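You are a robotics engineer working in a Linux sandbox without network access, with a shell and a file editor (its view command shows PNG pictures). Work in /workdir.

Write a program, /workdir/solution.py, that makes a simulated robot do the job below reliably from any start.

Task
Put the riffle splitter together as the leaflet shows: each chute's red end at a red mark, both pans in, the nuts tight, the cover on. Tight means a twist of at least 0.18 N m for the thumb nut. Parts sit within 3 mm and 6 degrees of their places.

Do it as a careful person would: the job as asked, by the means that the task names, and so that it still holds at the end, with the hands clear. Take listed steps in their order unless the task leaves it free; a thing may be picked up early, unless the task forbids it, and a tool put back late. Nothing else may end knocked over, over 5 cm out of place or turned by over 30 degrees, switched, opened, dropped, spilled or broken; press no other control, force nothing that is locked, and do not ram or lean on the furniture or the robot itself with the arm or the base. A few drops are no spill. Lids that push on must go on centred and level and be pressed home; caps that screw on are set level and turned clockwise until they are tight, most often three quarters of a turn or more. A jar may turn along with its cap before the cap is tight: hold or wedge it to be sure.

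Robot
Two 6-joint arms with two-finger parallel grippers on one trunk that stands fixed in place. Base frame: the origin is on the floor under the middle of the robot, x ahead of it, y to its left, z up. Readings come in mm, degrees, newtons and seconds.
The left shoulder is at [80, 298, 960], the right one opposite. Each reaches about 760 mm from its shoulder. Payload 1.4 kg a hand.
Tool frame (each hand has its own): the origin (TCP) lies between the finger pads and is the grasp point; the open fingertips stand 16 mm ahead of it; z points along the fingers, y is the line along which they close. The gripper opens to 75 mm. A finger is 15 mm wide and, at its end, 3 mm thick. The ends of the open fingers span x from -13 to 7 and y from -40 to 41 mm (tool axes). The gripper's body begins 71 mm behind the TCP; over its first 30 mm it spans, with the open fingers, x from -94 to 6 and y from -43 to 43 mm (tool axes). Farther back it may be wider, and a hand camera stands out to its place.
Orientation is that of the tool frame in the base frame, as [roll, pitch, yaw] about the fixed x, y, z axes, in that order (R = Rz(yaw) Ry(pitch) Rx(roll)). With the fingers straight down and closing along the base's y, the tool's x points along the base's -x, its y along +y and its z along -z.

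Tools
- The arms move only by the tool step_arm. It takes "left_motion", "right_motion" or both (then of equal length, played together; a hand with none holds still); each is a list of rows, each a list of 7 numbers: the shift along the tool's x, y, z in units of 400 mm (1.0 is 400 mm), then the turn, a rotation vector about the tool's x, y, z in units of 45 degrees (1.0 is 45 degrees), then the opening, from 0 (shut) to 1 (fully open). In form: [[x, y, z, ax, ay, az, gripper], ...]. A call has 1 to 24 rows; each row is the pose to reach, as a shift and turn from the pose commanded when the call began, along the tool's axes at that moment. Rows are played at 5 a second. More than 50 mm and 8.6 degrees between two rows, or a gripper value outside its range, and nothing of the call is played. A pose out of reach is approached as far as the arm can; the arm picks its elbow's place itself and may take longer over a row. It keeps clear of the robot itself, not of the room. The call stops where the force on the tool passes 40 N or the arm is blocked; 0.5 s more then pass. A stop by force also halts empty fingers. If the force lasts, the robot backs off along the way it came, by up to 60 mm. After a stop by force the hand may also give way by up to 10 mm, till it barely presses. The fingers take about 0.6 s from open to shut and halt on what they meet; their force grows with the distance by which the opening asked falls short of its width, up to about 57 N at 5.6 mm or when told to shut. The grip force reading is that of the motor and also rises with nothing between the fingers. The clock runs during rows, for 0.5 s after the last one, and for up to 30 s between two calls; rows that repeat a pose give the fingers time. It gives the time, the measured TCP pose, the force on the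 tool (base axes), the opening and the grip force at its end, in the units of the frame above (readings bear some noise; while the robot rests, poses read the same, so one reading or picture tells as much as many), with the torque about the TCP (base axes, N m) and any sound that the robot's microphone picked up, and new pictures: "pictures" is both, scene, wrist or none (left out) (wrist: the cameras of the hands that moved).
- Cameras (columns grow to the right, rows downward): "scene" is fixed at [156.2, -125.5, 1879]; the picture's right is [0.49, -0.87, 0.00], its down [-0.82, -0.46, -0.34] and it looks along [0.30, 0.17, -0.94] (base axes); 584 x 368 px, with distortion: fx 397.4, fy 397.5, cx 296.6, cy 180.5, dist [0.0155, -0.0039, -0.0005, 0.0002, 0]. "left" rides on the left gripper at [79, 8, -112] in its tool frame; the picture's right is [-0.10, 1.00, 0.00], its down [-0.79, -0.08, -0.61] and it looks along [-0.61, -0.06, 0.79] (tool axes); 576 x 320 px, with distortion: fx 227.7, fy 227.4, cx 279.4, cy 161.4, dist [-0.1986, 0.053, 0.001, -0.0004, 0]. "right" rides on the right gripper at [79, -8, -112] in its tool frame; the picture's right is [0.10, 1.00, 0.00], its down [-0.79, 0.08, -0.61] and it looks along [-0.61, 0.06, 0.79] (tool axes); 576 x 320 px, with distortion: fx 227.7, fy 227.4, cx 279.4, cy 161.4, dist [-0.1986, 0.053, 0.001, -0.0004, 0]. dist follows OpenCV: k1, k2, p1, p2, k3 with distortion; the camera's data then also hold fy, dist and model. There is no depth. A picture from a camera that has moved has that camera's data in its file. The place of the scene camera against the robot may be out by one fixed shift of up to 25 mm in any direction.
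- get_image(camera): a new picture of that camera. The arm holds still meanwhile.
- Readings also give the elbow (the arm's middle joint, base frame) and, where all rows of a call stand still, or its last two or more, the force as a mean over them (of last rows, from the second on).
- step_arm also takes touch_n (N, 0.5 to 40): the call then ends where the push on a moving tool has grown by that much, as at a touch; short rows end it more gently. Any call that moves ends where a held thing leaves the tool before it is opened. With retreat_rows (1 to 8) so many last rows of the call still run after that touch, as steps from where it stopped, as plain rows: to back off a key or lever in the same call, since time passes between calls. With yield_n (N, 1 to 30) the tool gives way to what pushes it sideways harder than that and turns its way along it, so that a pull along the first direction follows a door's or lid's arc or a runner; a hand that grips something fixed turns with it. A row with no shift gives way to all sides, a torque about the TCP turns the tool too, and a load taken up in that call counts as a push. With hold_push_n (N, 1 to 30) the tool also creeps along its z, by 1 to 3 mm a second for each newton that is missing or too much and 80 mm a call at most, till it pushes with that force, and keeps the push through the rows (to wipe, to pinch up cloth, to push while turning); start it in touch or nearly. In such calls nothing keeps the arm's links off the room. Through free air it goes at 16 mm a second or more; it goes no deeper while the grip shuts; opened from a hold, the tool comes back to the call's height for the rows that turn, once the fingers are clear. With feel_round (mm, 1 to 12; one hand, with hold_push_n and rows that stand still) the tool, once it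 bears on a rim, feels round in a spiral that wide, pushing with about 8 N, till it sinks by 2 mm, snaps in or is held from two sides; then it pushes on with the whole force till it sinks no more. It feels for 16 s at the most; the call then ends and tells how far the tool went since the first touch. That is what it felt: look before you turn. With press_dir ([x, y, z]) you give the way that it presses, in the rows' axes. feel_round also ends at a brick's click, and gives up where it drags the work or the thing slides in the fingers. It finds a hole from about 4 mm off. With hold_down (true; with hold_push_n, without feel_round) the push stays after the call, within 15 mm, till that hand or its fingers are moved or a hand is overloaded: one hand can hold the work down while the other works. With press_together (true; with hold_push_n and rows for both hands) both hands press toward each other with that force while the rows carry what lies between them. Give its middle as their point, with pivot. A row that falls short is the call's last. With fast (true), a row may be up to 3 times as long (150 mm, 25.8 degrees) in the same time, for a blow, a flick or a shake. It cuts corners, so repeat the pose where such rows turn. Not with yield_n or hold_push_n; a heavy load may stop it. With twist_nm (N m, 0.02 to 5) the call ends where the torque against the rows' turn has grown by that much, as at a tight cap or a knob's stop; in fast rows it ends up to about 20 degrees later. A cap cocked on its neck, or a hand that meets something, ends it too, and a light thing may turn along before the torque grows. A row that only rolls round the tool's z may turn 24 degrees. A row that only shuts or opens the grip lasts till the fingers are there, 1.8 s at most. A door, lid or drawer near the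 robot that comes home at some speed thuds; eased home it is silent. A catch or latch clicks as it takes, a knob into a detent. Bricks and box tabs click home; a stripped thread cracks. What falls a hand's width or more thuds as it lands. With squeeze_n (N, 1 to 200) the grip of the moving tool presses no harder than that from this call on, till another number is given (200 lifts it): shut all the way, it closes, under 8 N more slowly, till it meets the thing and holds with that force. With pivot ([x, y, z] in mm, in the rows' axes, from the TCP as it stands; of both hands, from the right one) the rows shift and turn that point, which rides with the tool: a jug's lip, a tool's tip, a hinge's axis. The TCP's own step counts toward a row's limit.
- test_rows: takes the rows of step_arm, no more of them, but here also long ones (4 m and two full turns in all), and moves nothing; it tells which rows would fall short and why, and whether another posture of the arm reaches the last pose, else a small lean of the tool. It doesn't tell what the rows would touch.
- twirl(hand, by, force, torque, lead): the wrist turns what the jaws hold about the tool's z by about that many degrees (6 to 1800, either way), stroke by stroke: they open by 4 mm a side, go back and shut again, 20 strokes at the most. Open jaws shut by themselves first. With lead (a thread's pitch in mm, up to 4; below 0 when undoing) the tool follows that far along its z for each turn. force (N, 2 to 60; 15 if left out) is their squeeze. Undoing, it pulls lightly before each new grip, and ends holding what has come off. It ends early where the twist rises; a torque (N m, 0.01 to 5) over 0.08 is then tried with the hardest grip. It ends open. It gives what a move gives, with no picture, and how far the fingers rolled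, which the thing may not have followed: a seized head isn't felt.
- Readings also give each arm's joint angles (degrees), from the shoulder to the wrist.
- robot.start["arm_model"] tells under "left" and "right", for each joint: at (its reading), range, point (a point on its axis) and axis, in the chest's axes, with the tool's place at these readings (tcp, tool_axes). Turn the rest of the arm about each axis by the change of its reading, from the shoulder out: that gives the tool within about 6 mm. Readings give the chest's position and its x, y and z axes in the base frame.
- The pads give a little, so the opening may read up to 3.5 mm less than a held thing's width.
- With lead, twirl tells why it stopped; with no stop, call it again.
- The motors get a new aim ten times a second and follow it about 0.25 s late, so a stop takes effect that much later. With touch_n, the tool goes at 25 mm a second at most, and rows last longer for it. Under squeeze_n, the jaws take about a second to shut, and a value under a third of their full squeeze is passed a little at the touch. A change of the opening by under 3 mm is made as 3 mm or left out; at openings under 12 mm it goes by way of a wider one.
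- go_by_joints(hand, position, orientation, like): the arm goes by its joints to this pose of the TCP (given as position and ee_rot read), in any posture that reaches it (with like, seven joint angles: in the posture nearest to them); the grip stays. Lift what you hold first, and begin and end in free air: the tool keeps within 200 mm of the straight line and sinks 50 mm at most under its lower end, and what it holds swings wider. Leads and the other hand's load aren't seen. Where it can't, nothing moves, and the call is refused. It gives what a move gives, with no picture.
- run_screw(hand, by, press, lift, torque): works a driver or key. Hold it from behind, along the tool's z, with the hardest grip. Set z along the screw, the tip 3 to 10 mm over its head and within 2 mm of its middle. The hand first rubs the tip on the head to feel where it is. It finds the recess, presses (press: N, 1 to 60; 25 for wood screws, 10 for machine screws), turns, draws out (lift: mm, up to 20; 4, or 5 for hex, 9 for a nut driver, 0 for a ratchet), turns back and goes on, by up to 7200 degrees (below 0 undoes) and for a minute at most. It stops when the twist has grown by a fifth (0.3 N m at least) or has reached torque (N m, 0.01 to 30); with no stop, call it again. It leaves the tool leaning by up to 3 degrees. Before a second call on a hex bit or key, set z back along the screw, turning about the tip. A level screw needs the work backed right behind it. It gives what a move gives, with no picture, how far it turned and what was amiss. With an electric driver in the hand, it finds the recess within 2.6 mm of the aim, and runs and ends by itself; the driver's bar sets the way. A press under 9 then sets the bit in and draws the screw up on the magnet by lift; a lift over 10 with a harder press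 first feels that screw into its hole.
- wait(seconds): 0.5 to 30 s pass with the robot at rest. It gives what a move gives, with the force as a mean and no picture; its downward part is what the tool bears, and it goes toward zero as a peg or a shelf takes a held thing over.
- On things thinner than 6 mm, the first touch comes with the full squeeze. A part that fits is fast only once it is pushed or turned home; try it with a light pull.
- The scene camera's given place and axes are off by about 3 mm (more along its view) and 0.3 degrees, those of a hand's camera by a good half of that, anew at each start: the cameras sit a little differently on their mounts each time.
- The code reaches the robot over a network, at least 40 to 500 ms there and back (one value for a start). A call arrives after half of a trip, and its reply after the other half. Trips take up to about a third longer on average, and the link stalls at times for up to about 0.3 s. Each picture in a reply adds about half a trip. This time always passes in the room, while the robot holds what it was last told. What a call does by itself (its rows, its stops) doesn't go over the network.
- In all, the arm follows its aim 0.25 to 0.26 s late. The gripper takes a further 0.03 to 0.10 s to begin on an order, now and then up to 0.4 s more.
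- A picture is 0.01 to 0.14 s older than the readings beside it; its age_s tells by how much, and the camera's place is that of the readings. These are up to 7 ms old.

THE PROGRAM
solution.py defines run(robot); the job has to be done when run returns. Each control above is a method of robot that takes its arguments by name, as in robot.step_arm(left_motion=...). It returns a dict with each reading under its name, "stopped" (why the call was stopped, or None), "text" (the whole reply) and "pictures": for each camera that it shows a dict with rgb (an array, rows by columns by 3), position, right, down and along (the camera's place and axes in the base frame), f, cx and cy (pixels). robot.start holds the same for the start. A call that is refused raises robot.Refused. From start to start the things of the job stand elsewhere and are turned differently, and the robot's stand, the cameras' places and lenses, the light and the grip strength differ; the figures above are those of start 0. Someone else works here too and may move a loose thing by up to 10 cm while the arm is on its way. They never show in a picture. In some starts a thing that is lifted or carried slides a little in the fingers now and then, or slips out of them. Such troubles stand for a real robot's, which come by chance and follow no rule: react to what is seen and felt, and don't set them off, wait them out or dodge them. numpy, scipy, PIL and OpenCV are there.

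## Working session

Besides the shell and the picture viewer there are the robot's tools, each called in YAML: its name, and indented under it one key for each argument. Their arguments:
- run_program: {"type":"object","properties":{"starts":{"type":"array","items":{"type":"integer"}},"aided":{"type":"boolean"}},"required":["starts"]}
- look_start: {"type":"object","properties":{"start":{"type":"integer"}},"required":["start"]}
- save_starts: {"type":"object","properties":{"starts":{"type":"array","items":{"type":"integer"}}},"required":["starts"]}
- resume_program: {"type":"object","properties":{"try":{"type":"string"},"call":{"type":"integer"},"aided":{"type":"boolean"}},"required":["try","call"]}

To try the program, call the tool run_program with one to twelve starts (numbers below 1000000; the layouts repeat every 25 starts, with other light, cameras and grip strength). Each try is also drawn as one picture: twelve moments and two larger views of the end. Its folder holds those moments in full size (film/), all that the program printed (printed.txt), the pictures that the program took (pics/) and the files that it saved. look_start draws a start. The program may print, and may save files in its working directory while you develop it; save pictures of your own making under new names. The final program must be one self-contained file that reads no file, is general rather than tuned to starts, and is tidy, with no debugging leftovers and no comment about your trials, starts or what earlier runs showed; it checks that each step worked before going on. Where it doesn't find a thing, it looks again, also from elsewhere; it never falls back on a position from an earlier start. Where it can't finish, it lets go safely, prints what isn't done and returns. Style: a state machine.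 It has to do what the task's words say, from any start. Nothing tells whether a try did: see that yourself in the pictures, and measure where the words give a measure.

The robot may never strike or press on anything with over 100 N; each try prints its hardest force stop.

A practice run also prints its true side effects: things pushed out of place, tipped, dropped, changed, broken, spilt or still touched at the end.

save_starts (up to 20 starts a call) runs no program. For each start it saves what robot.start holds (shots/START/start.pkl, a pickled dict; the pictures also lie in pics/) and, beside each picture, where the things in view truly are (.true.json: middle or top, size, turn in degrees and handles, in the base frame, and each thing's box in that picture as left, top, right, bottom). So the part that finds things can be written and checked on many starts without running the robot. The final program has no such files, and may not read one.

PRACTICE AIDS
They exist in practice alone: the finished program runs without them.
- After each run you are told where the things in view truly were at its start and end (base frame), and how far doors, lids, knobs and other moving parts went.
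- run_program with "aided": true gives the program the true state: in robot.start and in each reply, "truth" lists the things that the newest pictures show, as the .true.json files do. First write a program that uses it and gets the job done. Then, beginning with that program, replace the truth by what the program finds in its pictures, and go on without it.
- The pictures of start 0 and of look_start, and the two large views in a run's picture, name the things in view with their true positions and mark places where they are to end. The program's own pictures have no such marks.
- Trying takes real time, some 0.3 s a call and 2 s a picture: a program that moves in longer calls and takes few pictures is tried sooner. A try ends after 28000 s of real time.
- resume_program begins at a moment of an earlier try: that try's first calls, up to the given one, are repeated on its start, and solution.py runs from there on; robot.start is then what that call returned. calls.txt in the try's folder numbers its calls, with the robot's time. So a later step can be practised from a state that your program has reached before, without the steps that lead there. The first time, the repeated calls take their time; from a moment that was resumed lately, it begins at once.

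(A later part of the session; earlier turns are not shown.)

```bash
cd /workdir && cat src/k_hands.py src/l_nuts.py; cat solution.py dev.py devlog.py; cat lg.sh rp.py t33.py multi.py
```

```text
# ---------------------------------------------------------------- handling the parts

SLOP = dict(chute=(.3, 1.5, .3), pan=(2, 1.5, 1), hopper=(3, 1.5, 1), nut=(.5, 3, .5), cover=(1, 2, 1.5))   # degrees in the fingers
WEIGHT = dict(chute=1, pan=3, hopper=4, nut=0.5, cover=3)             # how much a load changes the joints' lag
TRIALS = ((0, 0), (0, 0), (1, 0), (-1, 0), (0, 1), (0, -1))           # offsets with which to try for a hole


class Hands(Eyes):
    """Takes parts, sets them down and fits them, watching each through the hand's camera."""

    def confirm(self, arm, part):
        """Makes sure that a part is still where it was seen."""
        self.belief.loosen(part.index, RESTING * 9)
        self.review(arm, self.look(arm))
        if part not in self.belief.parts:
            raise Trouble('the %s is not where it was' % part.kind)

    def look_at_load(self, arm, watcher=None, slide=1.0):
        """Looks at a held part, which may have slid between the pads."""
        load = arm.load()
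        if not arm.gripping():
            raise Trouble('the %s has slipped' % load.kind)
        self.belief.loosen(load.index, about(inv(load.pose), spread(slide, .05, slide, *SLOP[load.kind])))
        self.look(watcher or arm)
        note('  held', gap(SAME, arm.grip.pose @ load.pose).round(1), load.shown, load.match)  # DEV

    def take(self, part, arm, grip):
        guide = Guide(arm, arm, SAME, part, (2, 1.2, 1.5, 1.5, 2.5, 1.5))

        def above(height):
            return inv(part.where()) @ shift(z=height) @ part.where() @ grip.pose

        self.use(arm)
        arm.travel(guide.tool(above(HOVER)), grip.opening, look=True)
        self.confirm(arm, part)
        if np.abs(guide.miss(above(HOVER))[:3]).max() > 15:
            raise Trouble('the %s has been moved' % part.kind)
        guide.steer(above(20))
        guide.settle(above(20), (5, 3, 5, 4, 5, 4), 2)
        guide.steer(grip.pose, look=True)
        self.look(arm)
        guide.settle(grip.pose, (2.5, 2.5, 2.5, 2.5, 4, 2.5), 3)
        miss = guide.miss(grip.pose)
        arm.grip = grip
        arm.fingers(0)
        note('  take', miss.round(1), 'width', arm.width, part.shown, part.match)  # DEV
        if not arm.gripping():
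            arm.fingers(grip.opening)
            raise Trouble('the fingers missed the %s' % part.kind)
        tool = grip.pose @ nudge(SAME, -miss * (1, 0, 1, 0, 1, 0))
        part.put(arm, arm.where() @ inv(tool), about(tool, spread(1.2, .15, 1.2, *SLOP[part.kind])))
        part.seat = None
        arm.friction.doubt(WEIGHT[part.kind])
        arm.rise(HOVER, look=True)
        self.look_at_load(arm, slide=0.5)

    def let_go(self, arm, opening, holder, pose, doubt):
        """Opens the fingers and lifts them off; the part is expected at pose on its new holder."""
        part = arm.load()
        arm.fingers(opening)
        part.put(holder, holder.where() @ pose if holder else pose, doubt)
        arm.friction.doubt(WEIGHT[part.kind])
        arm.rise(HOVER, look=True)

    def set_down(self, move):
        arm = move.arm
        guide = Guide(arm, move.part, SAME, Part(self.belief, None, move.goal, None), (2, 2, 1, 1, 1, 2))
        arm.travel(guide.tool(shift(z=HOVER)), look=True)
        self.look_at_load(arm, slide=2)
        guide.steer(shift(z=9))
        guide.settle(shift(z=6), (4, 4, 4, 2.5, 2.5, 4), 2)
        guide.steer(shift(z=-2.5), free=False)
        note('  down', guide.miss(SAME).round(1))  # DEV
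        rest = move.part.where()
        self.let_go(arm, move.grip.opening, None, flat(*rest[:2, 3], 0, yaw_of(rest)), ON_BENCH)
        self.confirm(arm, move.part)

    def guide_load(self, move, point, tolerance):
        """A guide for that point of the load which is to end at point on the frame."""
        return Guide(move.arm, move.part, inv(move.goal) @ shift(*point), self.frame, tolerance)

    def bring(self, guide, goal):
        """Carries the load to goal over the frame, and looks at both."""
        guide.arm.travel(guide.tool(goal), look=True)
        self.look_at_load(guide.arm, slide=2)
        if self.frame.match < 0.3:
            raise Trouble('the frame is not where it was')

    def fit_chute(self, move):
        """Dips the chute's near corner into the slot, then levels it, and lets it drop the last bit."""
        guide = self.guide_load(move, (-CHUTE_END, move.goal[1, 3], SLOT_FLOOR), (1.3, .4, 1.8, 1, 2, .7))

        def at(x, y, z, pitch):
            return shift(x - CHUTE_END, move.goal[1, 3] + y, z) @ ry(-pitch)

        self.bring(guide, at(3, 0, 128, 10))
        guide.settle(at(3, 0, 119, 10), (6, 3, 16, 3, 4, 3))
        for y in (0, 0, .7, -.7, 1.3, -1.3):
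            guide.steer(at(3, y, 98, 10))
            guide.settle(at(3, y, 97, 10), (2.2, .6, 3.5, 1.5, 3, 1), 3)
            guide.steer(at(3, y, 82, 10), free=False)
            note('  dip', guide.miss(at(3, y, 82, 10)).round(1))  # DEV
            if guide.where()[2, 3] < RAIL_TOP - 3:
                guide.steer(at(-3, y, 82, 8), free=False)
                guide.steer(at(-2, y, 76, 0), free=False)
                note('  level', guide.miss(at(-2, y, 76, 0)).round(1))  # DEV
                if apply(guide.where(), 2 * CHUTE_END * EX)[2] < RAIL_TOP - 5.5:
                    return self.let_go(move.arm, move.grip.width + 9, self.frame, move.goal, spread(1, 1, 3, 2, 2, 1))
            move.arm.glide(guide.tool(at(3, 0, 102, 10)), look=True)
            self.look_at_load(move.arm)
        raise Trouble('the chute does not go into its slot')

    def fit_pan(self, move):
        """Sets the pan's front end into the bay first, then lowers the end that is held."""
        end, side = grip_end(move.goal, move.grip), np.sign(move.goal[0, 3])
        front = move.goal[:3, 3] - end * PAN_END * EY
        guide, back = self.guide_load(move, front, (.7, 1, 1.5, .8, 1.5, .6)), max(move.along, 9)

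        def at(x, y, z, slope):
            return shift(*front) @ shift(side * x, end * y, z) @ rx(end * slope)

        self.bring(guide, at(10, back, 30, 8))
        for x in (1, 0, 2.5, -1):
            guide.steer(at(x + 1, back, 16, 8), look=True)
            self.look_at_load(move.arm, slide=0.3)
            guide.settle(at(x, back, 13, 8), (1.3, 3, 3.5, 2, 2.5, 1), 4)
            guide.steer(at(x, back, -2, 8), free=False, look=True)
            self.look_at_load(move.arm, slide=0.3)
            note('  front', guide.miss(at(0, back, 0, 8)).round(1))  # DEV
            if guide.miss(at(0, back, 0, 8))[2] > -4.5:
                break
        else:
            raise Trouble('the pan does not go into its bay')
        rest = at(0, move.along, 0, pan_slope(move.along))
        if not move.along:
            guide.steer(at(0, 0, -1, 4.5), free=False, look=True)
            self.look_at_load(move.arm, slide=0.3)
            guide.settle(at(0, 0, -0.5, 4), (1.5, 1.5, 4, 1.5, 4, .8), 3)
        guide.steer(shift(z=-1.5) @ rest, free=False)
        note('  rest', guide.miss(rest).round(1))  # DEV
        sideways = (guide.where()[:3, 3] - rest[:3, 3]) * (1, 1, 0)
        self.let_go(move.arm, move.grip.width + RELEASE, self.frame, shift(*sideways) @ rest @ inv(guide.point),
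                    spread(2, 2, 2, 1.5, 2, 1))

    def push_pan(self, pan, goal, end, push):
        """Pushes a pan along its bay with the fingertips until it drops in."""
        arm = push.arm
        guide = Guide(arm, arm, push.tip, self.frame, (.8, .8, 1.5, 3, 3, 3))

        def at(back, up=0):
            return push.place @ shift(0, end * back, up)

        self.use(arm)
        arm.travel(guide.tool(at(end * pan.pose[1, 3] + 12, HOVER)), PUSH_OPENING, look=True)
        self.look(arm)
        guide.steer(at(end * pan.pose[1, 3] + 12, 15))
        guide.settle(at(end * pan.pose[1, 3] + 8), (2, 5, 3, 5, 5, 5), 3)
        for along in (40, 10, 0, -1.5, -3, -5):
            if along < end * pan.pose[1, 3] - 1.5:
                arm.glide(guide.tool(at(along)), 3, free=False, look=True)
                reached = min(end * (guide.where()[1, 3] - push.place[1, 3]), end * pan.pose[1, 3])
                front = goal[:3, 3] - end * PAN_END * EY
                pose = shift(*front) @ shift(y=end * max(reached, -2)) @ rx(end * pan_slope(reached)) @ shift(*-front) @ goal
                pan.put(self.frame, self.frame.where() @ pose, spread(2, 2.5, 1.5, 1, 1, 1.2))
                self.look(arm)
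                note('  pushed', along, round(reached, 1), gap(goal, pan.pose).round(1), pan.shown, pan.match)  # DEV
        arm.glide(guide.tool(at(14, 4)))
        arm.rise(HOVER, look=True)

    def fit_hopper(self, move):
        """Threads the near ear onto its stud, then swings the far ear onto the other while the free hand watches."""
        arm, end = move.arm, grip_end(move.goal, move.grip)
        watcher = next(other for other in self.arms if other is not arm)
        near, far = (self.guide_load(move, (0, k * STUD_Y, SHELF_TOP), tolerance)
                     for k, tolerance in ((end, (.45, .45, 1.5, .6, .8, .6)), (-end, (.4, 1.5, 1.5, .6, .8, .25))))

        def at(z, slope, x=0, y=0, yaw=0):
            return shift(x, end * STUD_Y + y, z) @ rz(yaw) @ rx(-end * slope)

        def beyond(slope):
            return at(121, slope) @ shift(y=-2 * end * STUD_Y)

        self.bring(near, at(150, 3.5))
        self.look_at(watcher, apply(self.frame.where(), (0, -end * STUD_Y, STUD_TOP)), 40 * end, 24, 70)
        for x, y in TRIALS:
            near.steer(at(138, 3.5, x, y), look=True)
            self.look_at_load(arm, slide=0.3)
            near.settle(at(135, 3.5, x, y), (.7, .7, 2.5, 1, 1.5, 1.5))
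            near.steer(at(121, 3.5, x, y), free=False, look=True)
            self.look_at_load(arm, slide=0.3)
            note('  near ear', near.miss(at(121, 3.5)).round(1))  # DEV
            if near.where()[2, 3] < STUD_TOP - 3:
                break
        else:
            raise Trouble('the hopper does not go onto the near stud')
        for swing in (0, 1, 2, 0, 2, 3.5):
            for _ in range(0 if swing else 5):
                self.look_at_load(arm, watcher, 0.1)
                note('  far ear', far.miss(beyond(3.2)).round(1))  # DEV
                if np.all(np.abs(far.miss(beyond(3.2))) < (.8, 9, 3, 9, 2, 9)):
                    break
                far.steer(beyond(3.2), free=False)
            far.steer(beyond(-1), free=False)
            if swing:
                near.trace([at(121, -1.2, yaw=swing * np.sin(t)) for t in np.linspace(0, 2 * np.pi, int(8 + 8 * swing))], free=False)
            self.look_at_load(arm, watcher, 0.1)
            note('  far in', swing, far.miss(beyond(0)).round(1))  # DEV
            if far.where()[2, 3] < STUD_TOP - 4:
                break
        else:
            raise Trouble('the hopper does not go onto the far stud')
        near.steer(at(SHELF_TOP - 2, 0), free=False)
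        self.let_go(arm, move.grip.width + RELEASE, self.frame, move.goal, spread(1, 1, 3, 1, 2, .5))
        self.look(watcher)

    def fit_nut(self, move):
        """Lowers the nut over its stud until it rests on the thread."""
        guide = self.guide_load(move, move.goal[:3, 3], (.45, .45, 1.5, 1.5, 1.5, 4))

        def at(z, x=0, y=0):
            return shift(x, move.goal[1, 3] + y, z)

        self.bring(guide, at(160))
        for x, y in TRIALS:
            guide.steer(at(139, x, y), look=True)
            self.look_at_load(move.arm, slide=0.3)
            guide.settle(at(135, x, y), (.7, .7, 2.5, 2, 2, 8))
            for _ in range(2):
                guide.steer(at(120, x, y), free=False, look=True)
                self.look_at_load(move.arm, slide=0.3)
                note('  on stud', guide.miss(at(NUT_LOOSE)).round(1))  # DEV
                if guide.where()[2, 3] < STUD_TOP - 4:
                    return self.let_go(move.arm, move.grip.width + RELEASE, self.frame, move.goal, spread(.5, .5, 3, 1, 1, .1))
        raise Trouble('the nut does not go onto its stud')

    def fit_cover(self, move):
        guide = self.guide_load(move, move.goal[:3, 3], (.5, .5, 1.5, .5, .8, .4))
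        self.bring(guide, shift(z=COVER_SEAT + HOVER))
        for x, y in TRIALS:
            guide.steer(shift(x, y, COVER_SEAT + 17), look=True)
            self.look_at_load(move.arm, slide=0.3)
            guide.settle(shift(x, y, COVER_SEAT + 12), (.8, .8, 2.5, 1, 1.5, .5))
            guide.steer(shift(x, y, COVER_SEAT - 5), free=False, look=True)
            self.look_at_load(move.arm, slide=0.3)
            note('  cover', guide.miss(shift(z=COVER_SEAT)).round(1))  # DEV
            if guide.where()[2, 3] < COVER_SEAT + 3:
                break
        self.let_go(move.arm, move.grip.width + RELEASE, self.frame, move.goal, spread(2, 2, 3, 1, 2, 1))


# ---------------------------------------------------------------- tightening a nut

NUT_OPENING = 38.0
LIGHT, FIRM, HARDEST, UNLIMITED = 18, 45, 60, 200       # squeezes in N; a light grip slips on a nut that is down
TIGHT = 0.3                                             # N m beyond the joints' friction; the task asks for 0.18


class Wrench:
    """Turns a nut down clockwise, stroke by stroke, and proves it tight."""

    def __init__(self, eyes, nut):
        self.eyes, self.nut, self.stud = eyes, nut, shift(y=np.sign(nut.pose[1, 3]) * STUD_Y)
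        self.arm, self.lean, self.yaws = max((self.stroke(arm, lean) for arm in eyes.arms for lean in (10, 18, 25, 32, 40, 47)),
                                             key=lambda way: min(len(way[2]), 11) - way[1] / 100)
        if len(self.yaws) < 4:
            raise Trouble('there is no room to turn the nut')
        self.guide = Guide(self.arm, self.arm, SAME, eyes.frame, (1.5, 1.5, 1.5, 2, 2, 3))
        note('strokes', self.arm.side, self.lean, self.yaws[0], self.yaws[-1])  # DEV

    def hand(self, z, yaw, lean=None):
        return self.stud @ shift(z=z) @ round_hold(5, yaw, lean or self.lean)

    def stroke(self, arm, lean):
        """The longest run of turns that this arm can make round the nut at this lean."""
        obstacles, best, run = self.eyes.belief.walls + [(part.shape, part.where()) for part in self.eyes.belief.parts
                                                         if part is not self.nut], [], []
        for yaw in range(130, -131, -10):
            pose = self.eyes.frame.where() @ self.hand(NUT_SEAT - 0.6, yaw, lean)
            free = (arm.room(pose) > 5 and arm.room(shift(z=HOVER) @ pose) > 3
                    and clearance(hand_pieces(arm.sign, pose, NUT_OPENING), obstacles, 4) > 3)
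            run = run + [yaw] if free else []
            best = max(best, run, key=len)
        return arm, lean, best

    def height(self):
        """Looks how far down the nut is."""
        self.eyes.belief.loosen(self.nut.index, spread(.1, .1, .8, .1, .1, 0))
        self.eyes.look(self.arm)
        if self.nut.match < 0.2:
            raise Trouble('the nut is not on its stud')
        return self.nut.pose[2, 3]

    def twist(self, z, yaws, squeeze, look=False):
        """One stroke and the way back; gives the twist felt at its end. With no squeeze the fingers stay open."""
        arm = self.arm
        self.guide.settle(self.hand(z, yaws[0]), (2.2, 2.2, 2.2, 3, 3, 6), 3)
        if squeeze:
            arm.fingers(0, squeeze_n=squeeze)
            if not 21 < arm.width < 28:
                raise Trouble('the fingers missed the nut')
        self.guide.trace([self.hand(z - 1.5, yaw) for yaw in yaws[1:]], free=False)
        moment = arm.reply[arm.side + '_moment'][2]
        note('  twist', squeeze, round(z, 1), moment, arm.width, self.guide.miss(self.hand(z, yaws[-1])).round(1))  # DEV
        if squeeze:
            arm.fingers(NUT_OPENING, squeeze_n=UNLIMITED)
        self.guide.trace([self.hand(z, yaw) for yaw in yaws[-2::-1]], look=look)
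        return moment

    def tighten(self):
        arm, z, middle = self.arm, self.nut.pose[2, 3], self.yaws[len(self.yaws) // 2]
        self.eyes.use(arm)
        arm.travel(self.guide.tool(self.hand(z + 25, self.yaws[0])), NUT_OPENING, look=True)
        z, moments, squeeze = self.height(), [], FIRM
        self.guide.settle(self.hand(z + 12, self.yaws[0]), (4, 4, 4, 4, 4, 8), 2)
        for count in range(int(12 * 360 / (self.yaws[0] - self.yaws[-1]))):
            look = count % 3 == 2 or z < NUT_SEAT + 1
            moments.append(self.twist(z, self.yaws, LIGHT, look))
            z = self.height() if look else z - (self.yaws[0] - self.yaws[-1]) / 360
            if z < NUT_SEAT + 0.3 or z < NUT_SEAT + 1.5 and moments[-1] > np.median(moments) + 0.07:
                self.guide.trace([self.hand(z, yaw) for yaw in self.yaws if yaw > middle])
                short = np.linspace(middle + 10, middle - 10, 6)
                idle = self.twist(z, short, 0)
                gained = self.twist(z, short, squeeze) - idle
                if gained > TIGHT:
                    arm.rise(HOVER, look=True)
                    return
                squeeze = HARDEST if gained > 0.15 else squeeze
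                self.guide.trace([self.hand(z, yaw) for yaw in self.yaws[::-1] if yaw > middle])
        raise Trouble('the nut does not get tight')
exec(open('/workdir/dev.py').read()); exec(open('/workdir/devlog.py').read())
def run(robot):
    robot=ROB[0]=Logged(robot); J=Job(robot)
    try: J.run()
    except Exception:
        import traceback; note('CRASH',traceback.format_exc()); print('CRASH')
    dump_state(J)
import os; os.environ["OPENBLAS_NUM_THREADS"]="1"
import glob, pickle, sys, time, json, os
for _f in sorted(glob.glob('/workdir/src/*.py')): exec(compile(open(_f).read(), _f, 'exec'))
np.set_printoptions(precision=2, suppress=True, linewidth=200)
def cam_of(pic):
    T=np.eye(4); T[:3,:3]=Rotation.from_matrix(np.array([pic['right'],pic['down'],pic['along']]).T).as_matrix(); T[:3,3]=pic['position']; return T
def tool_of(rep,side):
    T=np.eye(4); T[:3,:3]=Rotation.from_euler('xyz',rep[side+'_ee_rot'],degrees=True).as_matrix(); T[:3,3]=rep[side+'_position']; return T
SIGN=dict(left=1,right=-1)
def qof(r,side): return joints_for(SIGN[side],tool_of(r,side))
def new_belief(r0):
    B=Belief(740.)
    for side in SIGN:
        Limb(B,SIGN[side],inv(tool_of(r0,side))@cam_of(r0['pictures'][side]))
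    return B
def draw(B,view,limb,found=None,sc=2,parts=None):
    im=cv2.resize((255*(view.rgb/255)**.75).clip(0,255).astype(np.uint8),None,fx=sc,fy=sc,interpolation=cv2.INTER_CUBIC)
    cam=limb.camera()[0]
    def dot(p,c,r=1.0): cv2.circle(im,tuple(np.round(((p+.5)*sc-.5)*16).astype(int)),int(16*r),c,-1,cv2.LINE_AA,4)
    if found is None:
        for part in parts or B.parts:
            pts,n,k=part.edges(view,cam)
            for p in view.project(apply(inv(cam)@part.where(),pts)): dot(p,(0,255,0))
    for part,pts,n,goals,w,sig in found or []:
        px=view.project(apply(inv(cam)@part.where(),pts)); m=np.sum((goals-px)*n,1)
        for p,g,ww,mm in zip(px,goals,w,m):
            dot(p,(0,255,0) if ww>0 and abs(mm)<1 else (255,255,0) if ww>0 else (255,0,255))
    return im
KIND={'splitter frame':'frame','chute':'chute','catch pan':'pan','hopper':'hopper','dust cover':'cover','thumb nut':'nut'}
def truth_parts(start):
    out={}
    for f in glob.glob(f'/workdir/shots/{start%25}/pics/*.true.json'):
        for t in json.load(open(f))['things']:
            if t['name'] in KIND: out[(KIND[t['name']],*t['centre'][:2])]=t['yaw']
    return [(k,flat(x,y,0,(yaw+90 if k=='chute' else wrap(yaw+90,180)))) for (k,x,y),yaw in out.items()]
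def ortho(v,T,pose,xs,ys,z,res):
    X,Y=np.meshgrid(np.arange(xs[1],xs[0],-res),np.arange(ys[1],ys[0],-res),indexing='ij')
    P=apply(inv(T)@pose,np.c_[X.ravel(),Y.ravel(),np.full(X.size,z)]); px=v.project(P).reshape(*X.shape,2)
    im=cv2.remap(v.rgb.astype(np.float32),px.astype(np.float32),None,cv2.INTER_CUBIC)
    return (255*(im.clip(0,255)/255)**.75).astype(np.uint8)
def grid(im,xs,ys,res,step=10):
    im=im.copy()
    for x in range(int(np.ceil(xs[0]/step))*step,int(xs[1])+1,step):
        r=int(round((xs[1]-x)/res)); cv2.line(im,(0,r),(12,r),(0,255,0),1); cv2.putText(im,str(x),(14,r+4),0,.4,(0,255,0),1)
        for y in range(int(np.ceil(ys[0]/step))*step,int(ys[1])+1,step): cv2.circle(im,(int(round((ys[1]-y)/res)),r),1,(0,255,0),-1)
    for y in range(int(np.ceil(ys[0]/step))*step,int(ys[1])+1,step):
        c=int(round((ys[1]-y)/res)); cv2.putText(im,str(y),(c-12,im.shape[0]-4),0,.4,(0,255,0),1)
    return im
ROOM=pickle.load(open('/workdir/tmp/room.pkl','rb'))
def room_of(st):
    r=ROOM[st%25]; F=[T for k,T in truth_parts(st) if k=='frame'][0]
    w=Shape(2000); w.box((r['back'],r['back']+100),(-900,900),(0,900),NOTHING,False); w.box((0,900),(r['right']-100,r['right']),(0,900),NOTHING,False)
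    return w, flat(r['leaf'] or r['back']-140,F[1,3],0,0)
def load_pic(f):
    from PIL import Image
    p=json.load(open(f[:-4]+'.json')); p['rgb']=np.array(Image.open(f).convert('RGB')); p.setdefault('f',p.get('fx')); return p
PAL=np.array([(0,0,0),(40,80,255),(190,190,190),(0,255,0),(130,80,30),(255,0,0)],np.uint8)
def mount_of(st,side):
    r0=pickle.load(open(f'/workdir/shots/{st%25}/start.pkl','rb')); return inv(tool_of(r0,side))@cam_of(r0['pictures'][side])
# dev-only: a robot wrapper that logs, and overlays of every observation
class Logged:
    def __init__(self, robot):
        self.r=robot; self.start=robot.start; self.Refused=robot.Refused; self.n=0; self.t=0; self.clock=robot.start['clock']; self.last=robot.start
        self.tape=open('tape.pkl','wb'); pickle.dump(dict(robot.start),self.tape)
    def __getattr__(self, name):
        f=getattr(self.r,name)
        def call(**k):
            t=time.time(); rep=f(**k); self.t+=time.time()-t; self.n+=1; self.clock=rep.get('clock',self.clock); self.last=rep
            pickle.dump({a:(b if a!='pictures' or not b else {c:{**p,'rgb':None} for c,p in b.items()}) for a,b in rep.items() if a!='truth'},self.tape); self.tape.flush()
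            if rep.get('stopped'): note('STOPPED',rep['stopped'][:90])
            for key in rep:
                if key not in self.start and key not in ('stopped','text','pictures') and 'mean' not in key and 'allow a turn' not in key and key!='taken' and not key.startswith('stop'): note('KEY',key,str(rep[key])[:90])
            return rep
        return call
LOG=open(os.environ.get('DEVLOG','log.txt'),'w'); ROB=[None]; SHOT=[0]; T0=time.time(); OBS=os.environ.get('DEVOBS','obs')
def note(*a):
    print(f'[{ROB[0].n} {ROB[0].clock:.0f}s {time.time()-T0:.0f}r]' if ROB[0] else '',*[np.round(x,2) if isinstance(x,(np.ndarray,float)) else x for x in a],file=LOG,flush=True)
def snap(B,view,limb,found,tag=''):
    os.makedirs(OBS,exist_ok=True); SHOT[0]+=1
    im=draw(B,view,limb,found)[::-1,::-1,::-1].copy(); cv2.putText(im,f'{SHOT[0]} {tag}',(5,25),0,.8,(0,255,255),2)
    cv2.imwrite(f'{OBS}/{SHOT[0]:03d}.jpg',im,[1,85])
    note('pic',SHOT[0],tag,' '.join(f'{p.kind[:2]}:{p.shown}/{p.match:.2f}' for p,*_ in found))
def which_start():
    return int(os.getcwd().split('start')[-1].split('_')[0])
def dump_state(E,name='state.pkl'):
    pickle.dump(dict(parts=[(p.kind,p.where()) for p in E.belief.parts],bench=(E.bench.pose,E.bench.half),errors=[a.errors for a in E.arms],height=E.belief.height,leaflet=E.belief.walls[1][1],label=E.label_votes,seen=E.bench.seen.astype(np.uint8),bare=E.bench.bare.astype(np.uint8)),open(name,'wb'))
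def dump_job(J,state):
    """State at the start of each state, so that a try can be resumed there."""
    if state.name not in ('CHOOSE','TAKE','FIT','TIGHTEN','SEARCH','PUSH','RECOVER','INSPECT','SET_DOWN'): return
    os.makedirs('states',exist_ok=True)
    shared={id(s):('shape',k) for k,s in SHAPES.items()}; shared[id(J.robot)]=('robot',)
    class P(pickle.Pickler):
        def persistent_id(self,o): return shared.get(id(o))
        def reducer_override(self,o):
            if isinstance(o,type) and o.__name__ in OWN: return str,('@'+o.__name__,)
            if type(o).__name__ in OWN and not isinstance(o,type):
                if isinstance(o,tuple): return list,(['@'+type(o).__name__,*o],)
                return dict,(),None,None,iter([('@',type(o).__name__),*[(k,v) for k,v in vars(o).items() if k not in('picture','reply')]])
            return NotImplemented
    try:
        tight=J.tight; J.tight=[J.belief.parts.index(n) for n in tight if n in J.belief.parts]; fails=J.failures; J.failures=Counter()
        with open(f'states/{ROB[0].n:04d}_{state.name}.pkl','wb') as f: P(f).dump(J)
    except Exception as e: note('dump failed',repr(e))
    J.tight=tight; J.failures=fails
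OWN={'Job','Belief','Arm','Part','Bench','Friction','Shape','Seat','Move','Grip'}
def load_job(path,robot):
    class U(pickle.Unpickler):
        def persistent_load(self,p): return SHAPES[p[1]] if p[0]=='shape' else robot
    seen={}
    def fix(o):
        if id(o) in seen: return seen[id(o)][0]
        if isinstance(o,dict) and '@' in o:
            n=object.__new__(globals()[o['@']]); seen[id(o)]=n,o
            for k,v in o.items():
                if k!='@': setattr(n,k,fix(v))
            return n
        if isinstance(o,list) and o and isinstance(o[0],str) and o[0][0]=='@': n=globals()[o[0][1:]](*map(fix,o[1:]))
        elif type(o) in (list,tuple): n=type(o)(map(fix,o))
        else: return o
        seen[id(o)]=n,o; return n
    J=fix(U(open(path,'rb')).load()); J.tight={J.belief.parts[i] for i in J.tight}
    for a in J.arms: a.picture=None
    return J
#!/bin/bash
# lg.sh RUN START [grep pattern] [width]
echo "## $2"; grep -v " pic " /workdir/runs/$1_start$2/log.txt | grep -E "${3:-.}" | sed -E 's/^\[([0-9]+) [0-9]+s [0-9]+r\]/\1/; s/ +/ /g; s/\[ /[/g; s/ \]/]/g' | cut -c1-${4:-150}
# offline replay of a run from a saved state; replies come from the tape whatever is asked
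import os
os.environ['DEVLOG']='/dev/stdout'; os.environ['DEVOBS']='/workdir/runs/tmp/obs'
exec(open('/workdir/replay.py').read()); exec(open('/workdir/devlog.py').read())
dump_job=lambda *a:None
class End(Exception): pass
class Taped:
    Refused=KeyError
    def __init__(s,T,n,last): s.T,s.n,s.last_n,s.clock=T,n,last,0; s.start=T[0]
    def nxt(s,**k):
        s.n+=1
        if s.n>s.last_n: raise End
        return loaded(s.T[s.n])
    step_arm=get_image=nxt
def resume(run,name,last):
    T=tape(run); f=glob.glob(f'/workdir/runs/{run}/states/{name}*')[0]
    R=ROB[0]=Taped(T,int(os.path.basename(f)[:4]),last); J=load_job(f,R)
    return J,R,T
def walk(J,T,n0,n1,each):
    """Feeds replies n0+1..n1 to the arms; each(n,arm) is called for those with a picture."""
    for n in range(n0+1,n1+1):
        for arm in J.arms:
            if arm.side+'_position' in T[n]:
                if np.abs(joints_for(arm.sign,read_pose(T[n],arm.side))-arm.q).max()>.01 or arm.side in (T[n].get('pictures') or {}) or abs(T[n][arm.side+'_width']-arm.width)>1:
                    head(arm,T[n])
                    if arm.picture: each(n,arm)
exec(open('/workdir/rp.py').read())
J,R,T=resume('018_start6','0017_TAKE',23)
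f0=Arm.follow
def follow(self,path,free=True,**o):
    q0=self.q.copy(); f0(self,path,free,**o); print(R.n,'from',q0,'want',path[-1]-q0,'got',self.q-q0,'lag',self.command-self.q,'head',self.heading)
Arm.follow=follow
try: J.do_take()
except End: pass
for n in range(18,24): print(n,T[n]['left_moment'],T[n]['left_contact_force'],T[n]['pictures'] and T[n]['pictures']['left']['age_s'])
import sys,cv2,glob,numpy as np
# multi.py "018_start6:12,13 018_start12:14" cols scale [crop]
o=[]
for spec in sys.argv[1].split():
    r,idx=spec.split(':')
    for i in eval('['+idx+']'):
        im=cv2.imread(f'/workdir/runs/{r}/obs/{i:03d}.jpg')
        if len(sys.argv)>4: x0,x1,y0,y1=eval(sys.argv[4]); im=im[y0:y1,x0:x1].copy(); cv2.putText(im,f'{i}',(5,25),0,.8,(0,255,255),2)
        sc=float(sys.argv[3]); o.append(cv2.resize(im,None,fx=sc,fy=sc,interpolation=cv2.INTER_AREA if sc<1 else cv2.INTER_CUBIC))
cols=int(sys.argv[2])
while len(o)%cols: o.append(np.zeros_like(o[0]))
cv2.imwrite('/workdir/tmp/a.png',np.vstack([np.hstack(o[i:i+cols]) for i in range(0,len(o),cols)]))
```

```bash
cd /workdir && ./lg.sh 018 0 "." 140 | awk '$1>=355 && $1<=470' | head -90
```

```text
355 held [0.7 -1.6 0.4 -3.4 -1.3 -0.] 20 1.0
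355 on stud [-1.3 0.3 -5.8 0.1 1.5 1.7]
356 held [0.8 -1.9 0.3 -3.8 -1.4 -0.] 21 0.95
359 held [0.9 -2.2 0.1 -4. -1.4 -0.1] 21 1.0
359 on stud [-0.6 0.2 -5.2 0.5 1. -1.3]
360 held [1. -2.3 -0.1 -4. -1.3 -0.1] 21 1.0
360 on stud [-1. 0.4 -4.9 0.3 1.3 1.]
361 held [1. -2.5 -0.2 -4.2 -1.4 -0.] 21 0.95
363 held [1.1 -2.7 -0.3 -4.5 -1.5 -0.] 21 1.0
363 on stud [0.3 -0.4 -5.1 0.3 1.7 0.3]
364 held [1.2 -3. -0.4 -4.8 -1.5 -0.1] 21 1.0
364 on stud [-0. -0. -5.2 0.4 1.8 1.5]
365 held [1.3 -3. -0.6 -4.5 -1.4 -0.] 21 1.0
367 held [1.4 -3.2 -0.7 -4.6 -1.5 -0.] 21 1.0
367 on stud [0.1 -0.6 -4.6 -0. 1.5 -1.9]
368 held [1.5 -3.5 -0.8 -4.9 -1.6 -0.] 21 1.0
368 on stud [-0.5 -0.2 -4.9 -0. 1.9 0.1]
369 held [1.5 -3.5 -0.8 -4.6 -1.4 0.] 21 0.9
372 held [1.6 -3.7 -1. -4.7 -1.5 0.] 21 1.0
372 on stud [-0. 1.7 -4.7 0.1 1.9 0.4]
373 held [1.7 -3.8 -1. -4.8 -1.5 0.] 21 1.0
373 on stud [-0.4 1.9 -4.7 0.1 2. 2.]
373 TROUBLE the nut does not go onto its stud
373 == RECOVER
374 == CHOOSE
374 MOVE nut [518. 156. 166.] left to left nut cost 0.3 lean 15 along 0.0
374 == FIT
375 held [1.9 -4.1 -1.5 -4.4 -1.3 0.] 21 0.86
376 held [2.1 -4.5 -1.6 -4.9 -1.6 -0.] 21 1.0
378 held [2.2 -4.7 -1.7 -5.2 -1.7 -0.1] 21 1.0
378 on stud [-1.5 -0.1 -3.5 -0.8 -2.5 4.9]
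379 KEY heard thud
380 == CHECK
380 seat left nut [-0. 0. -1. -0.1 -0. 0.] 30 0.17
380 TROUBLE the left nut is not in its seat
380 == RECOVER
380 == CHOOSE
380 MOVE nut [518. 158. 122.] left to left nut cost 1.8 lean 20 along 0.0
380 == TAKE
386 take [1.3 0.2 0.2 -0.4 -0.2 0.2] width 4.9 36 0.31
387 TROUBLE the fingers missed the nut
387 == RECOVER
388 == CHOOSE
388 MOVE nut [519. 158. 122.] left to left nut cost 2.6 lean 28 along 0.0
388 == TAKE
394 take [-0.4 1.3 -1.5 0. 0. -0.] width 4.9 34 0.09
395 TROUBLE the fingers missed the nut
395 == RECOVER
396 == CHOOSE
396 MOVE nut [518. 159. 122.] left to left nut cost 3.2 lean 28 along 0.0
396 == TAKE
400 take [-0. 0.9 0.5 0.8 0.1 -0.3] width 5.1 36 0.31
401 TROUBLE the fingers missed the nut
401 == RECOVER
402 == CHOOSE
402 MOVE nut [519. 160. 122.] left to left nut cost 3.7 lean 20 along 0.0
402 == TAKE
406 take [-1.2 0.7 -0.3 -0.1 -0.6 0.3] width 4.9 35 0.46
407 TROUBLE the fingers missed the nut
407 == RECOVER
408 == CHOOSE
408 MOVE nut [518. 159. 122.] left to left nut cost 4.4 lean 28 along 0.0
408 == TAKE
413 take [1. -0.3 1.7 0.7 1.3 -0.4] width 0.0 33 0.15
414 TROUBLE the fingers missed the nut
414 == RECOVER
415 == CHOOSE
415 MOVE nut [518. 160. 123.] left to left nut cost 5.1 lean 28 along 0.0
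415 == TAKE
420 take [1.6 -0.7 0.1 0.3 -0.2 -0.1] width 5.1 37 0.24
421 TROUBLE the fingers missed the nut
421 == RECOVER
422 == CHOOSE
422 MOVE nut [516. 160. 123.] left to left nut cost 5.7 lean 0 along 0.0
422 == TAKE
428 take [1.7 -0.6 -1.6 1.2 1.3 0.1] width 5.1 36 0.19
429 TROUBLE the fingers missed the nut
429 == RECOVER
430 == CHOOSE
430 MOVE nut [515. 161. 123.] left to left nut cost 6.3 lean 35 along 0.0
430 == TAKE
436 take [0.1 -0.5 -0.9 0. -0.2 -0.1] width 0.0 32 0.03
437 TROUBLE the fingers missed the nut
437 == RECOVER
438 == CHOOSE
438 MOVE nut [516. 162. 122.] left to left nut cost 6.7 lean 20 along 0.0
438 == TAKE
444 take [-0.6 -0.4 -0.5 1.2 -0.6 -0.3] width 5.1 38 0.24
445 TROUBLE the fingers missed the nut
445 == RECOVER
```

```bash
cd /workdir && grep -n " pic " runs/018_start0/log.txt | awk -F'[][ ]+' '$2>=355 && $2<=460 {print $2, $6, $7, $0}' | sed -E 's/ [0-9]+:\[.*\] pic [0-9]+ [a-z_]+//; s/ch:[0-9]+\/[0-9.]+ ?//g' | head -50; ls runs/018_start0/states | tr '\n' ' '
```

```text
355 141 look_at_load fr:61/0.80 nu:20/1.00 pa:25/0.76 pa:45/0.71 ho:12/0.17
356 142 look_at_load fr:60/0.77 nu:21/0.95 pa:25/0.84 pa:48/0.58 ho:19/0.37
359 143 look_at_load fr:61/0.82 nu:21/1.00 pa:24/0.62 pa:46/0.61 ho:12/0.25
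360 144 look_at_load fr:62/0.79 nu:21/1.00 pa:25/0.68 pa:45/0.69 ho:11/0.45
361 145 look_at_load fr:54/0.87 nu:21/0.95 pa:23/0.61 pa:57/0.54 ho:27/0.22
363 146 look_at_load fr:61/0.77 nu:21/1.00 pa:24/0.62 pa:46/0.63 ho:11/0.36
364 147 look_at_load fr:62/0.77 nu:21/1.00 pa:25/0.72 pa:45/0.58 ho:12/0.42
365 148 look_at_load fr:54/0.87 nu:21/1.00 pa:24/0.79 pa:53/0.57 ho:13/0.23
367 149 look_at_load fr:54/0.93 nu:21/1.00 pa:23/0.74 pa:53/0.55 ho:10/0.60
368 150 look_at_load fr:60/0.82 nu:21/1.00 pa:24/0.62 pa:48/0.62 ho:11/0.27
369 151 look_at_load fr:53/0.89 nu:21/0.90 pa:23/0.74 pa:56/0.55 ho:17/0.18
372 152 look_at_load fr:61/0.80 nu:21/1.00 pa:24/0.62 pa:48/0.65 ho:12/0.33
373 153 look_at_load fr:62/0.81 nu:21/1.00 pa:25/0.80 pa:47/0.60 ho:12/0.17
375 154 look_at_load fr:60/0.73 nu:21/0.86 pa:32/0.59 pa:45/0.58 ho:25/0.64
376 155 look_at_load fr:61/0.74 nu:21/1.00 pa:28/0.68 pa:44/0.59 ho:22/0.55
378 156 look_at_load fr:63/0.73 nu:21/1.00 pa:29/0.62 pa:38/0.76 ho:16/0.75
380 157 do_check fr:64/0.69 nu:30/0.17 pa:35/0.49 pa:36/0.64 ho:30/0.77
381 158 confirm fr:63/0.70 nu:30/0.07 pa:42/0.62 pa:30/0.60 ho:32/0.62
385 159 take fr:67/0.76 nu:36/0.31 pa:38/0.58 pa:27/0.89 ho:24/0.42
389 160 confirm fr:45/0.67 nu:32/0.28 nu:13/0.85 pa:43/0.47 pa:34/0.76 ho:48/0.25
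391 161 take fr:68/0.79 nu:34/0.09 nu:10/0.80 pa:42/0.71 pa:29/0.90 ho:29/0.41
397 162 confirm fr:43/0.72 nu:32/0.38 pa:28/0.79 pa:48/0.54 ho:45/0.53
399 163 take fr:64/0.81 nu:36/0.31 pa:26/0.73 pa:47/0.66 ho:13/0.54
403 164 confirm fr:54/0.76 nu:30/0.33 pa:24/0.50 pa:59/0.51 ho:61/0.72
405 165 take fr:76/0.76 nu:35/0.46 pa:19/0.53 pa:69/0.59 ho:25/0.40
409 166 confirm fr:66/0.73 nu:30/0.30 pa:23/0.48 pa:67/0.69 ho:58/0.50
411 167 take fr:83/0.75 nu:33/0.15 pa:22/0.64 pa:70/0.61 ho:21/0.33
416 168 confirm fr:126/0.71 nu:30/0.40 pa:17/0.35 pa:68/0.66 ho:64/0.14
418 169 take fr:136/0.74 nu:37/0.24 pa:13/0.38 pa:78/0.55 ho:66/0.20
424 170 confirm fr:8/1.00 nu:29/0.21 pa:7/1.00 ho:63/0.84
427 171 take fr:4/0.75 nu:36/0.19 pa:4/0.00 ho:71/0.80
433 172 confirm fr:37/0.59 co:4/0.50 nu:32/0.19 nu:13/0.85 pa:43/0.51 pa:38/0.82 ho:52/0.31
435 173 take fr:53/0.81 co:4/1.00 nu:32/0.03 nu:13/0.85 pa:44/0.64 pa:34/0.85 ho:28/0.50
440 174 confirm fr:10/1.00 nu:32/0.19 ho:75/0.56
442 175 take fr:22/0.73 nu:38/0.24 ho:77/0.32
447 176 confirm fr:112/0.69 co:16/1.00 nu:27/0.26 pa:89/0.56 ho:94/0.29
449 177 take fr:127/0.73 co:18/1.00 nu:36/0.00 pa:107/0.76 ho:82/0.06
453 178 confirm fr:90/0.62 co:7/1.00 nu:30/0.13 pa:4/0.25 pa:44/0.52 ho:95/0.38
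455 179 take fr:95/0.57 nu:38/0.21 pa:47/0.60 ho:68/0.15
459 180 confirm fr:117/0.77 co:10/1.00 nu:32/0.03 pa:4/1.00 pa:95/0.57 ho:76/0.24
0016_CHOOSE.pkl 0016_TAKE.pkl 0024_FIT.pkl 0042_RECOVER.pkl 0043_CHOOSE.pkl 0043_SET_DOWN.pkl 0048_CHOOSE.pkl 0048_TAKE.pkl 0056_FIT.pkl 0062_PUSH.pkl 0075_CHOOSE.pkl 0075_TAKE.pkl 0080_FIT.pkl 0091_CHOOSE.pkl 0091_TAKE.pkl 0096_FIT.pkl 0106_CHOOSE.pkl 0106_TAKE.pkl 0111_FIT.pkl 0128_CHOOSE.pkl 0128_TAKE.pkl 0134_FIT.pkl 0146_CHOOSE.pkl 0146_TAKE.pkl 0151_FIT.pkl 0163_CHOOSE.pkl 0163_TAKE.pkl 0169_FIT.pkl 0179_CHOOSE.pkl 0179_TAKE.pkl 0184_FIT.pkl 0192_CHOOSE.pkl 0192_TAKE.pkl 0198_FIT.pkl 0206_CHOOSE.pkl 0206_TAKE.pkl 0212_FIT.pkl 0228_CHOOSE.pkl 0228_TAKE.pkl 0234_FIT.pkl 0245_CHOOSE.pkl 0245_TAKE.pkl 0250_FIT.pkl 0261_CHOOSE.pkl 0261_TAKE.pkl 0264_RECOVER.pkl 0265_CHOOSE.pkl 0265_TAKE.pkl 0271_FIT.pkl 0321_CHOOSE.pkl 0321_TAKE.pkl 0328_SET_DOWN.pkl 0334_CHOOSE.pkl 0334_TAKE.pkl 0342_FIT.pkl 0373_RECOVER.pkl 0374_CHOOSE.pkl 0374_FIT.pkl 0380_CHOOSE.pkl 0380_RECOVER.pkl 0380_TAKE.pkl 0387_RECOVER.pkl 0388_CHOOSE.pkl 0388_TAKE.pkl 0395_RECOVER.pkl 0396_CHOOSE.pkl 0396_TAKE.pkl 0401_RECOVER.pkl 0402_CHOOSE.pkl 0402_TAKE.pkl 0407_RECOVER.pkl 0408_CHOOSE.pkl 0408_TAKE.pkl 0414_RECOVER.pkl 0415_CHOOSE.pkl 0415_TAKE.pkl 0421_RECOVER.pkl 0422_CHOOSE.pkl 0422_TAKE.pkl 0429_RECOVER.pkl 0430_CHOOSE.pkl 0430_TAKE.pkl 0437_RECOVER.pkl 0438_CHOOSE.pkl 0438_TAKE.pkl 0445_RECOVER.pkl 0446_CHOOSE.pkl 0446_TAKE.pkl 0451_RECOVER.pkl 0452_CHOOSE.pkl 0452_TAKE.pkl 0457_RECOVER.pkl 0458_CHOOSE.pkl 0458_TAKE.pkl 0463_RECOVER.pkl 0464_CHOOSE.pkl 0464_TAKE.pkl 0470_RECOVER.pkl 0471_CHOOSE.pkl 0471_TAKE.pkl 0476_RECOVER.pkl 0477_CHOOSE.pkl 0477_TAKE.pkl 0482_RECOVER.pkl 0483_CHOOSE.pkl 0483_TAKE.pkl 0489_SET_DOWN.pkl 0495_CHOOSE.pkl 0495_TAKE.pkl 0503_FIT.pkl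 0512_CHOOSE.pkl 0512_TIGHTEN.pkl 0680_CHOOSE.pkl 0680_TAKE.pkl 0685_RECOVER.pkl 0685_SEARCH.pkl 0686_CHOOSE.pkl 0686_TAKE.pkl 0691_RECOVER.pkl 0692_CHOOSE.pkl 0692_TAKE.pkl 0693_RECOVER.pkl 0693_SEARCH.pkl 0708_CHOOSE.pkl 0708_TAKE.pkl 0714_SET_DOWN.pkl 0719_CHOOSE.pkl 0719_TAKE.pkl 0727_FIT.pkl 0765_CHOOSE.pkl 0765_TIGHTEN.pkl 0777_RECOVER.pkl 0779_CHOOSE.pkl 0779_TIGHTEN.pkl 0786_RECOVER.pkl 0787_CHOOSE.pkl 0787_TIGHTEN.pkl 0792_RECOVER.pkl 0794_CHOOSE.pkl 0794_TIGHTEN.pkl 0799_RECOVER.pkl 0801_CHOOSE.pkl 0801_TIGHTEN.pkl 0808_RECOVER.pkl 0810_CHOOSE.pkl 0810_TIGHTEN.pkl 0816_RECOVER.pkl 0818_CHOOSE.pkl 0818_TIGHTEN.pkl 0822_RECOVER.pkl 0824_CHOOSE.pkl 0824_TIGHTEN.pkl 
```

```bash
cd /workdir && ./lg.sh 018 0 "." 140 | awk '$1>=328 && $1<=355'; python multi.py "018_start0:134,137,143,152" 2 1.1 "(250,900,60,560)"
```

```text
328 held [1.6 -0.4 1.5 -0.8 -3.3 0.] 19 1.0
328 == SET_DOWN
329 held [1.9 -0.4 1.3 -0.7 -3.4 0.1] 20 1.0
332 down [0.7 -0.2 2. 0.2 0. 0.2]
334 == CHOOSE
334 MOVE nut [374. -153. -0.] left to left nut cost 0.8 lean 20 along 0.0
334 == TAKE
341 take [1.5 -0.4 -1.3 -0.1 -0.6 -0.1] width 24.4 38 0.24
342 held [-0.2 0.3 1.5 -1.9 -1.1 -0.] 20 0.9
342 == FIT
343 held [-0. -0. 1.4 -1.7 -0.9 -0.] 20 0.9
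344 held [0.2 -0.5 1.2 -2.6 -1.3 -0.] 20 0.9
350 held [0.2 -0.6 1. -2.6 -1.1 -0.] 20 1.0
350 on stud [2. -0.5 -6.3 -0.6 -0.4 0.4]
351 held [0.3 -0.9 0.9 -2.9 -1.2 -0.] 20 1.0
351 on stud [1.8 0.1 -6.2 -0.3 0.3 0.6]
352 held [0.5 -1.2 0.8 -3.3 -1.4 -0.] 20 1.0
354 held [0.6 -1.5 0.6 -3.5 -1.5 -0.] 20 1.0
354 on stud [-1.1 -0.2 -5.9 0.1 1.5 0.8]
355 held [0.7 -1.6 0.4 -3.4 -1.3 -0.] 20 1.0
355 on stud [-1.3 0.3 -5.8 0.1 1.5 1.7]
```

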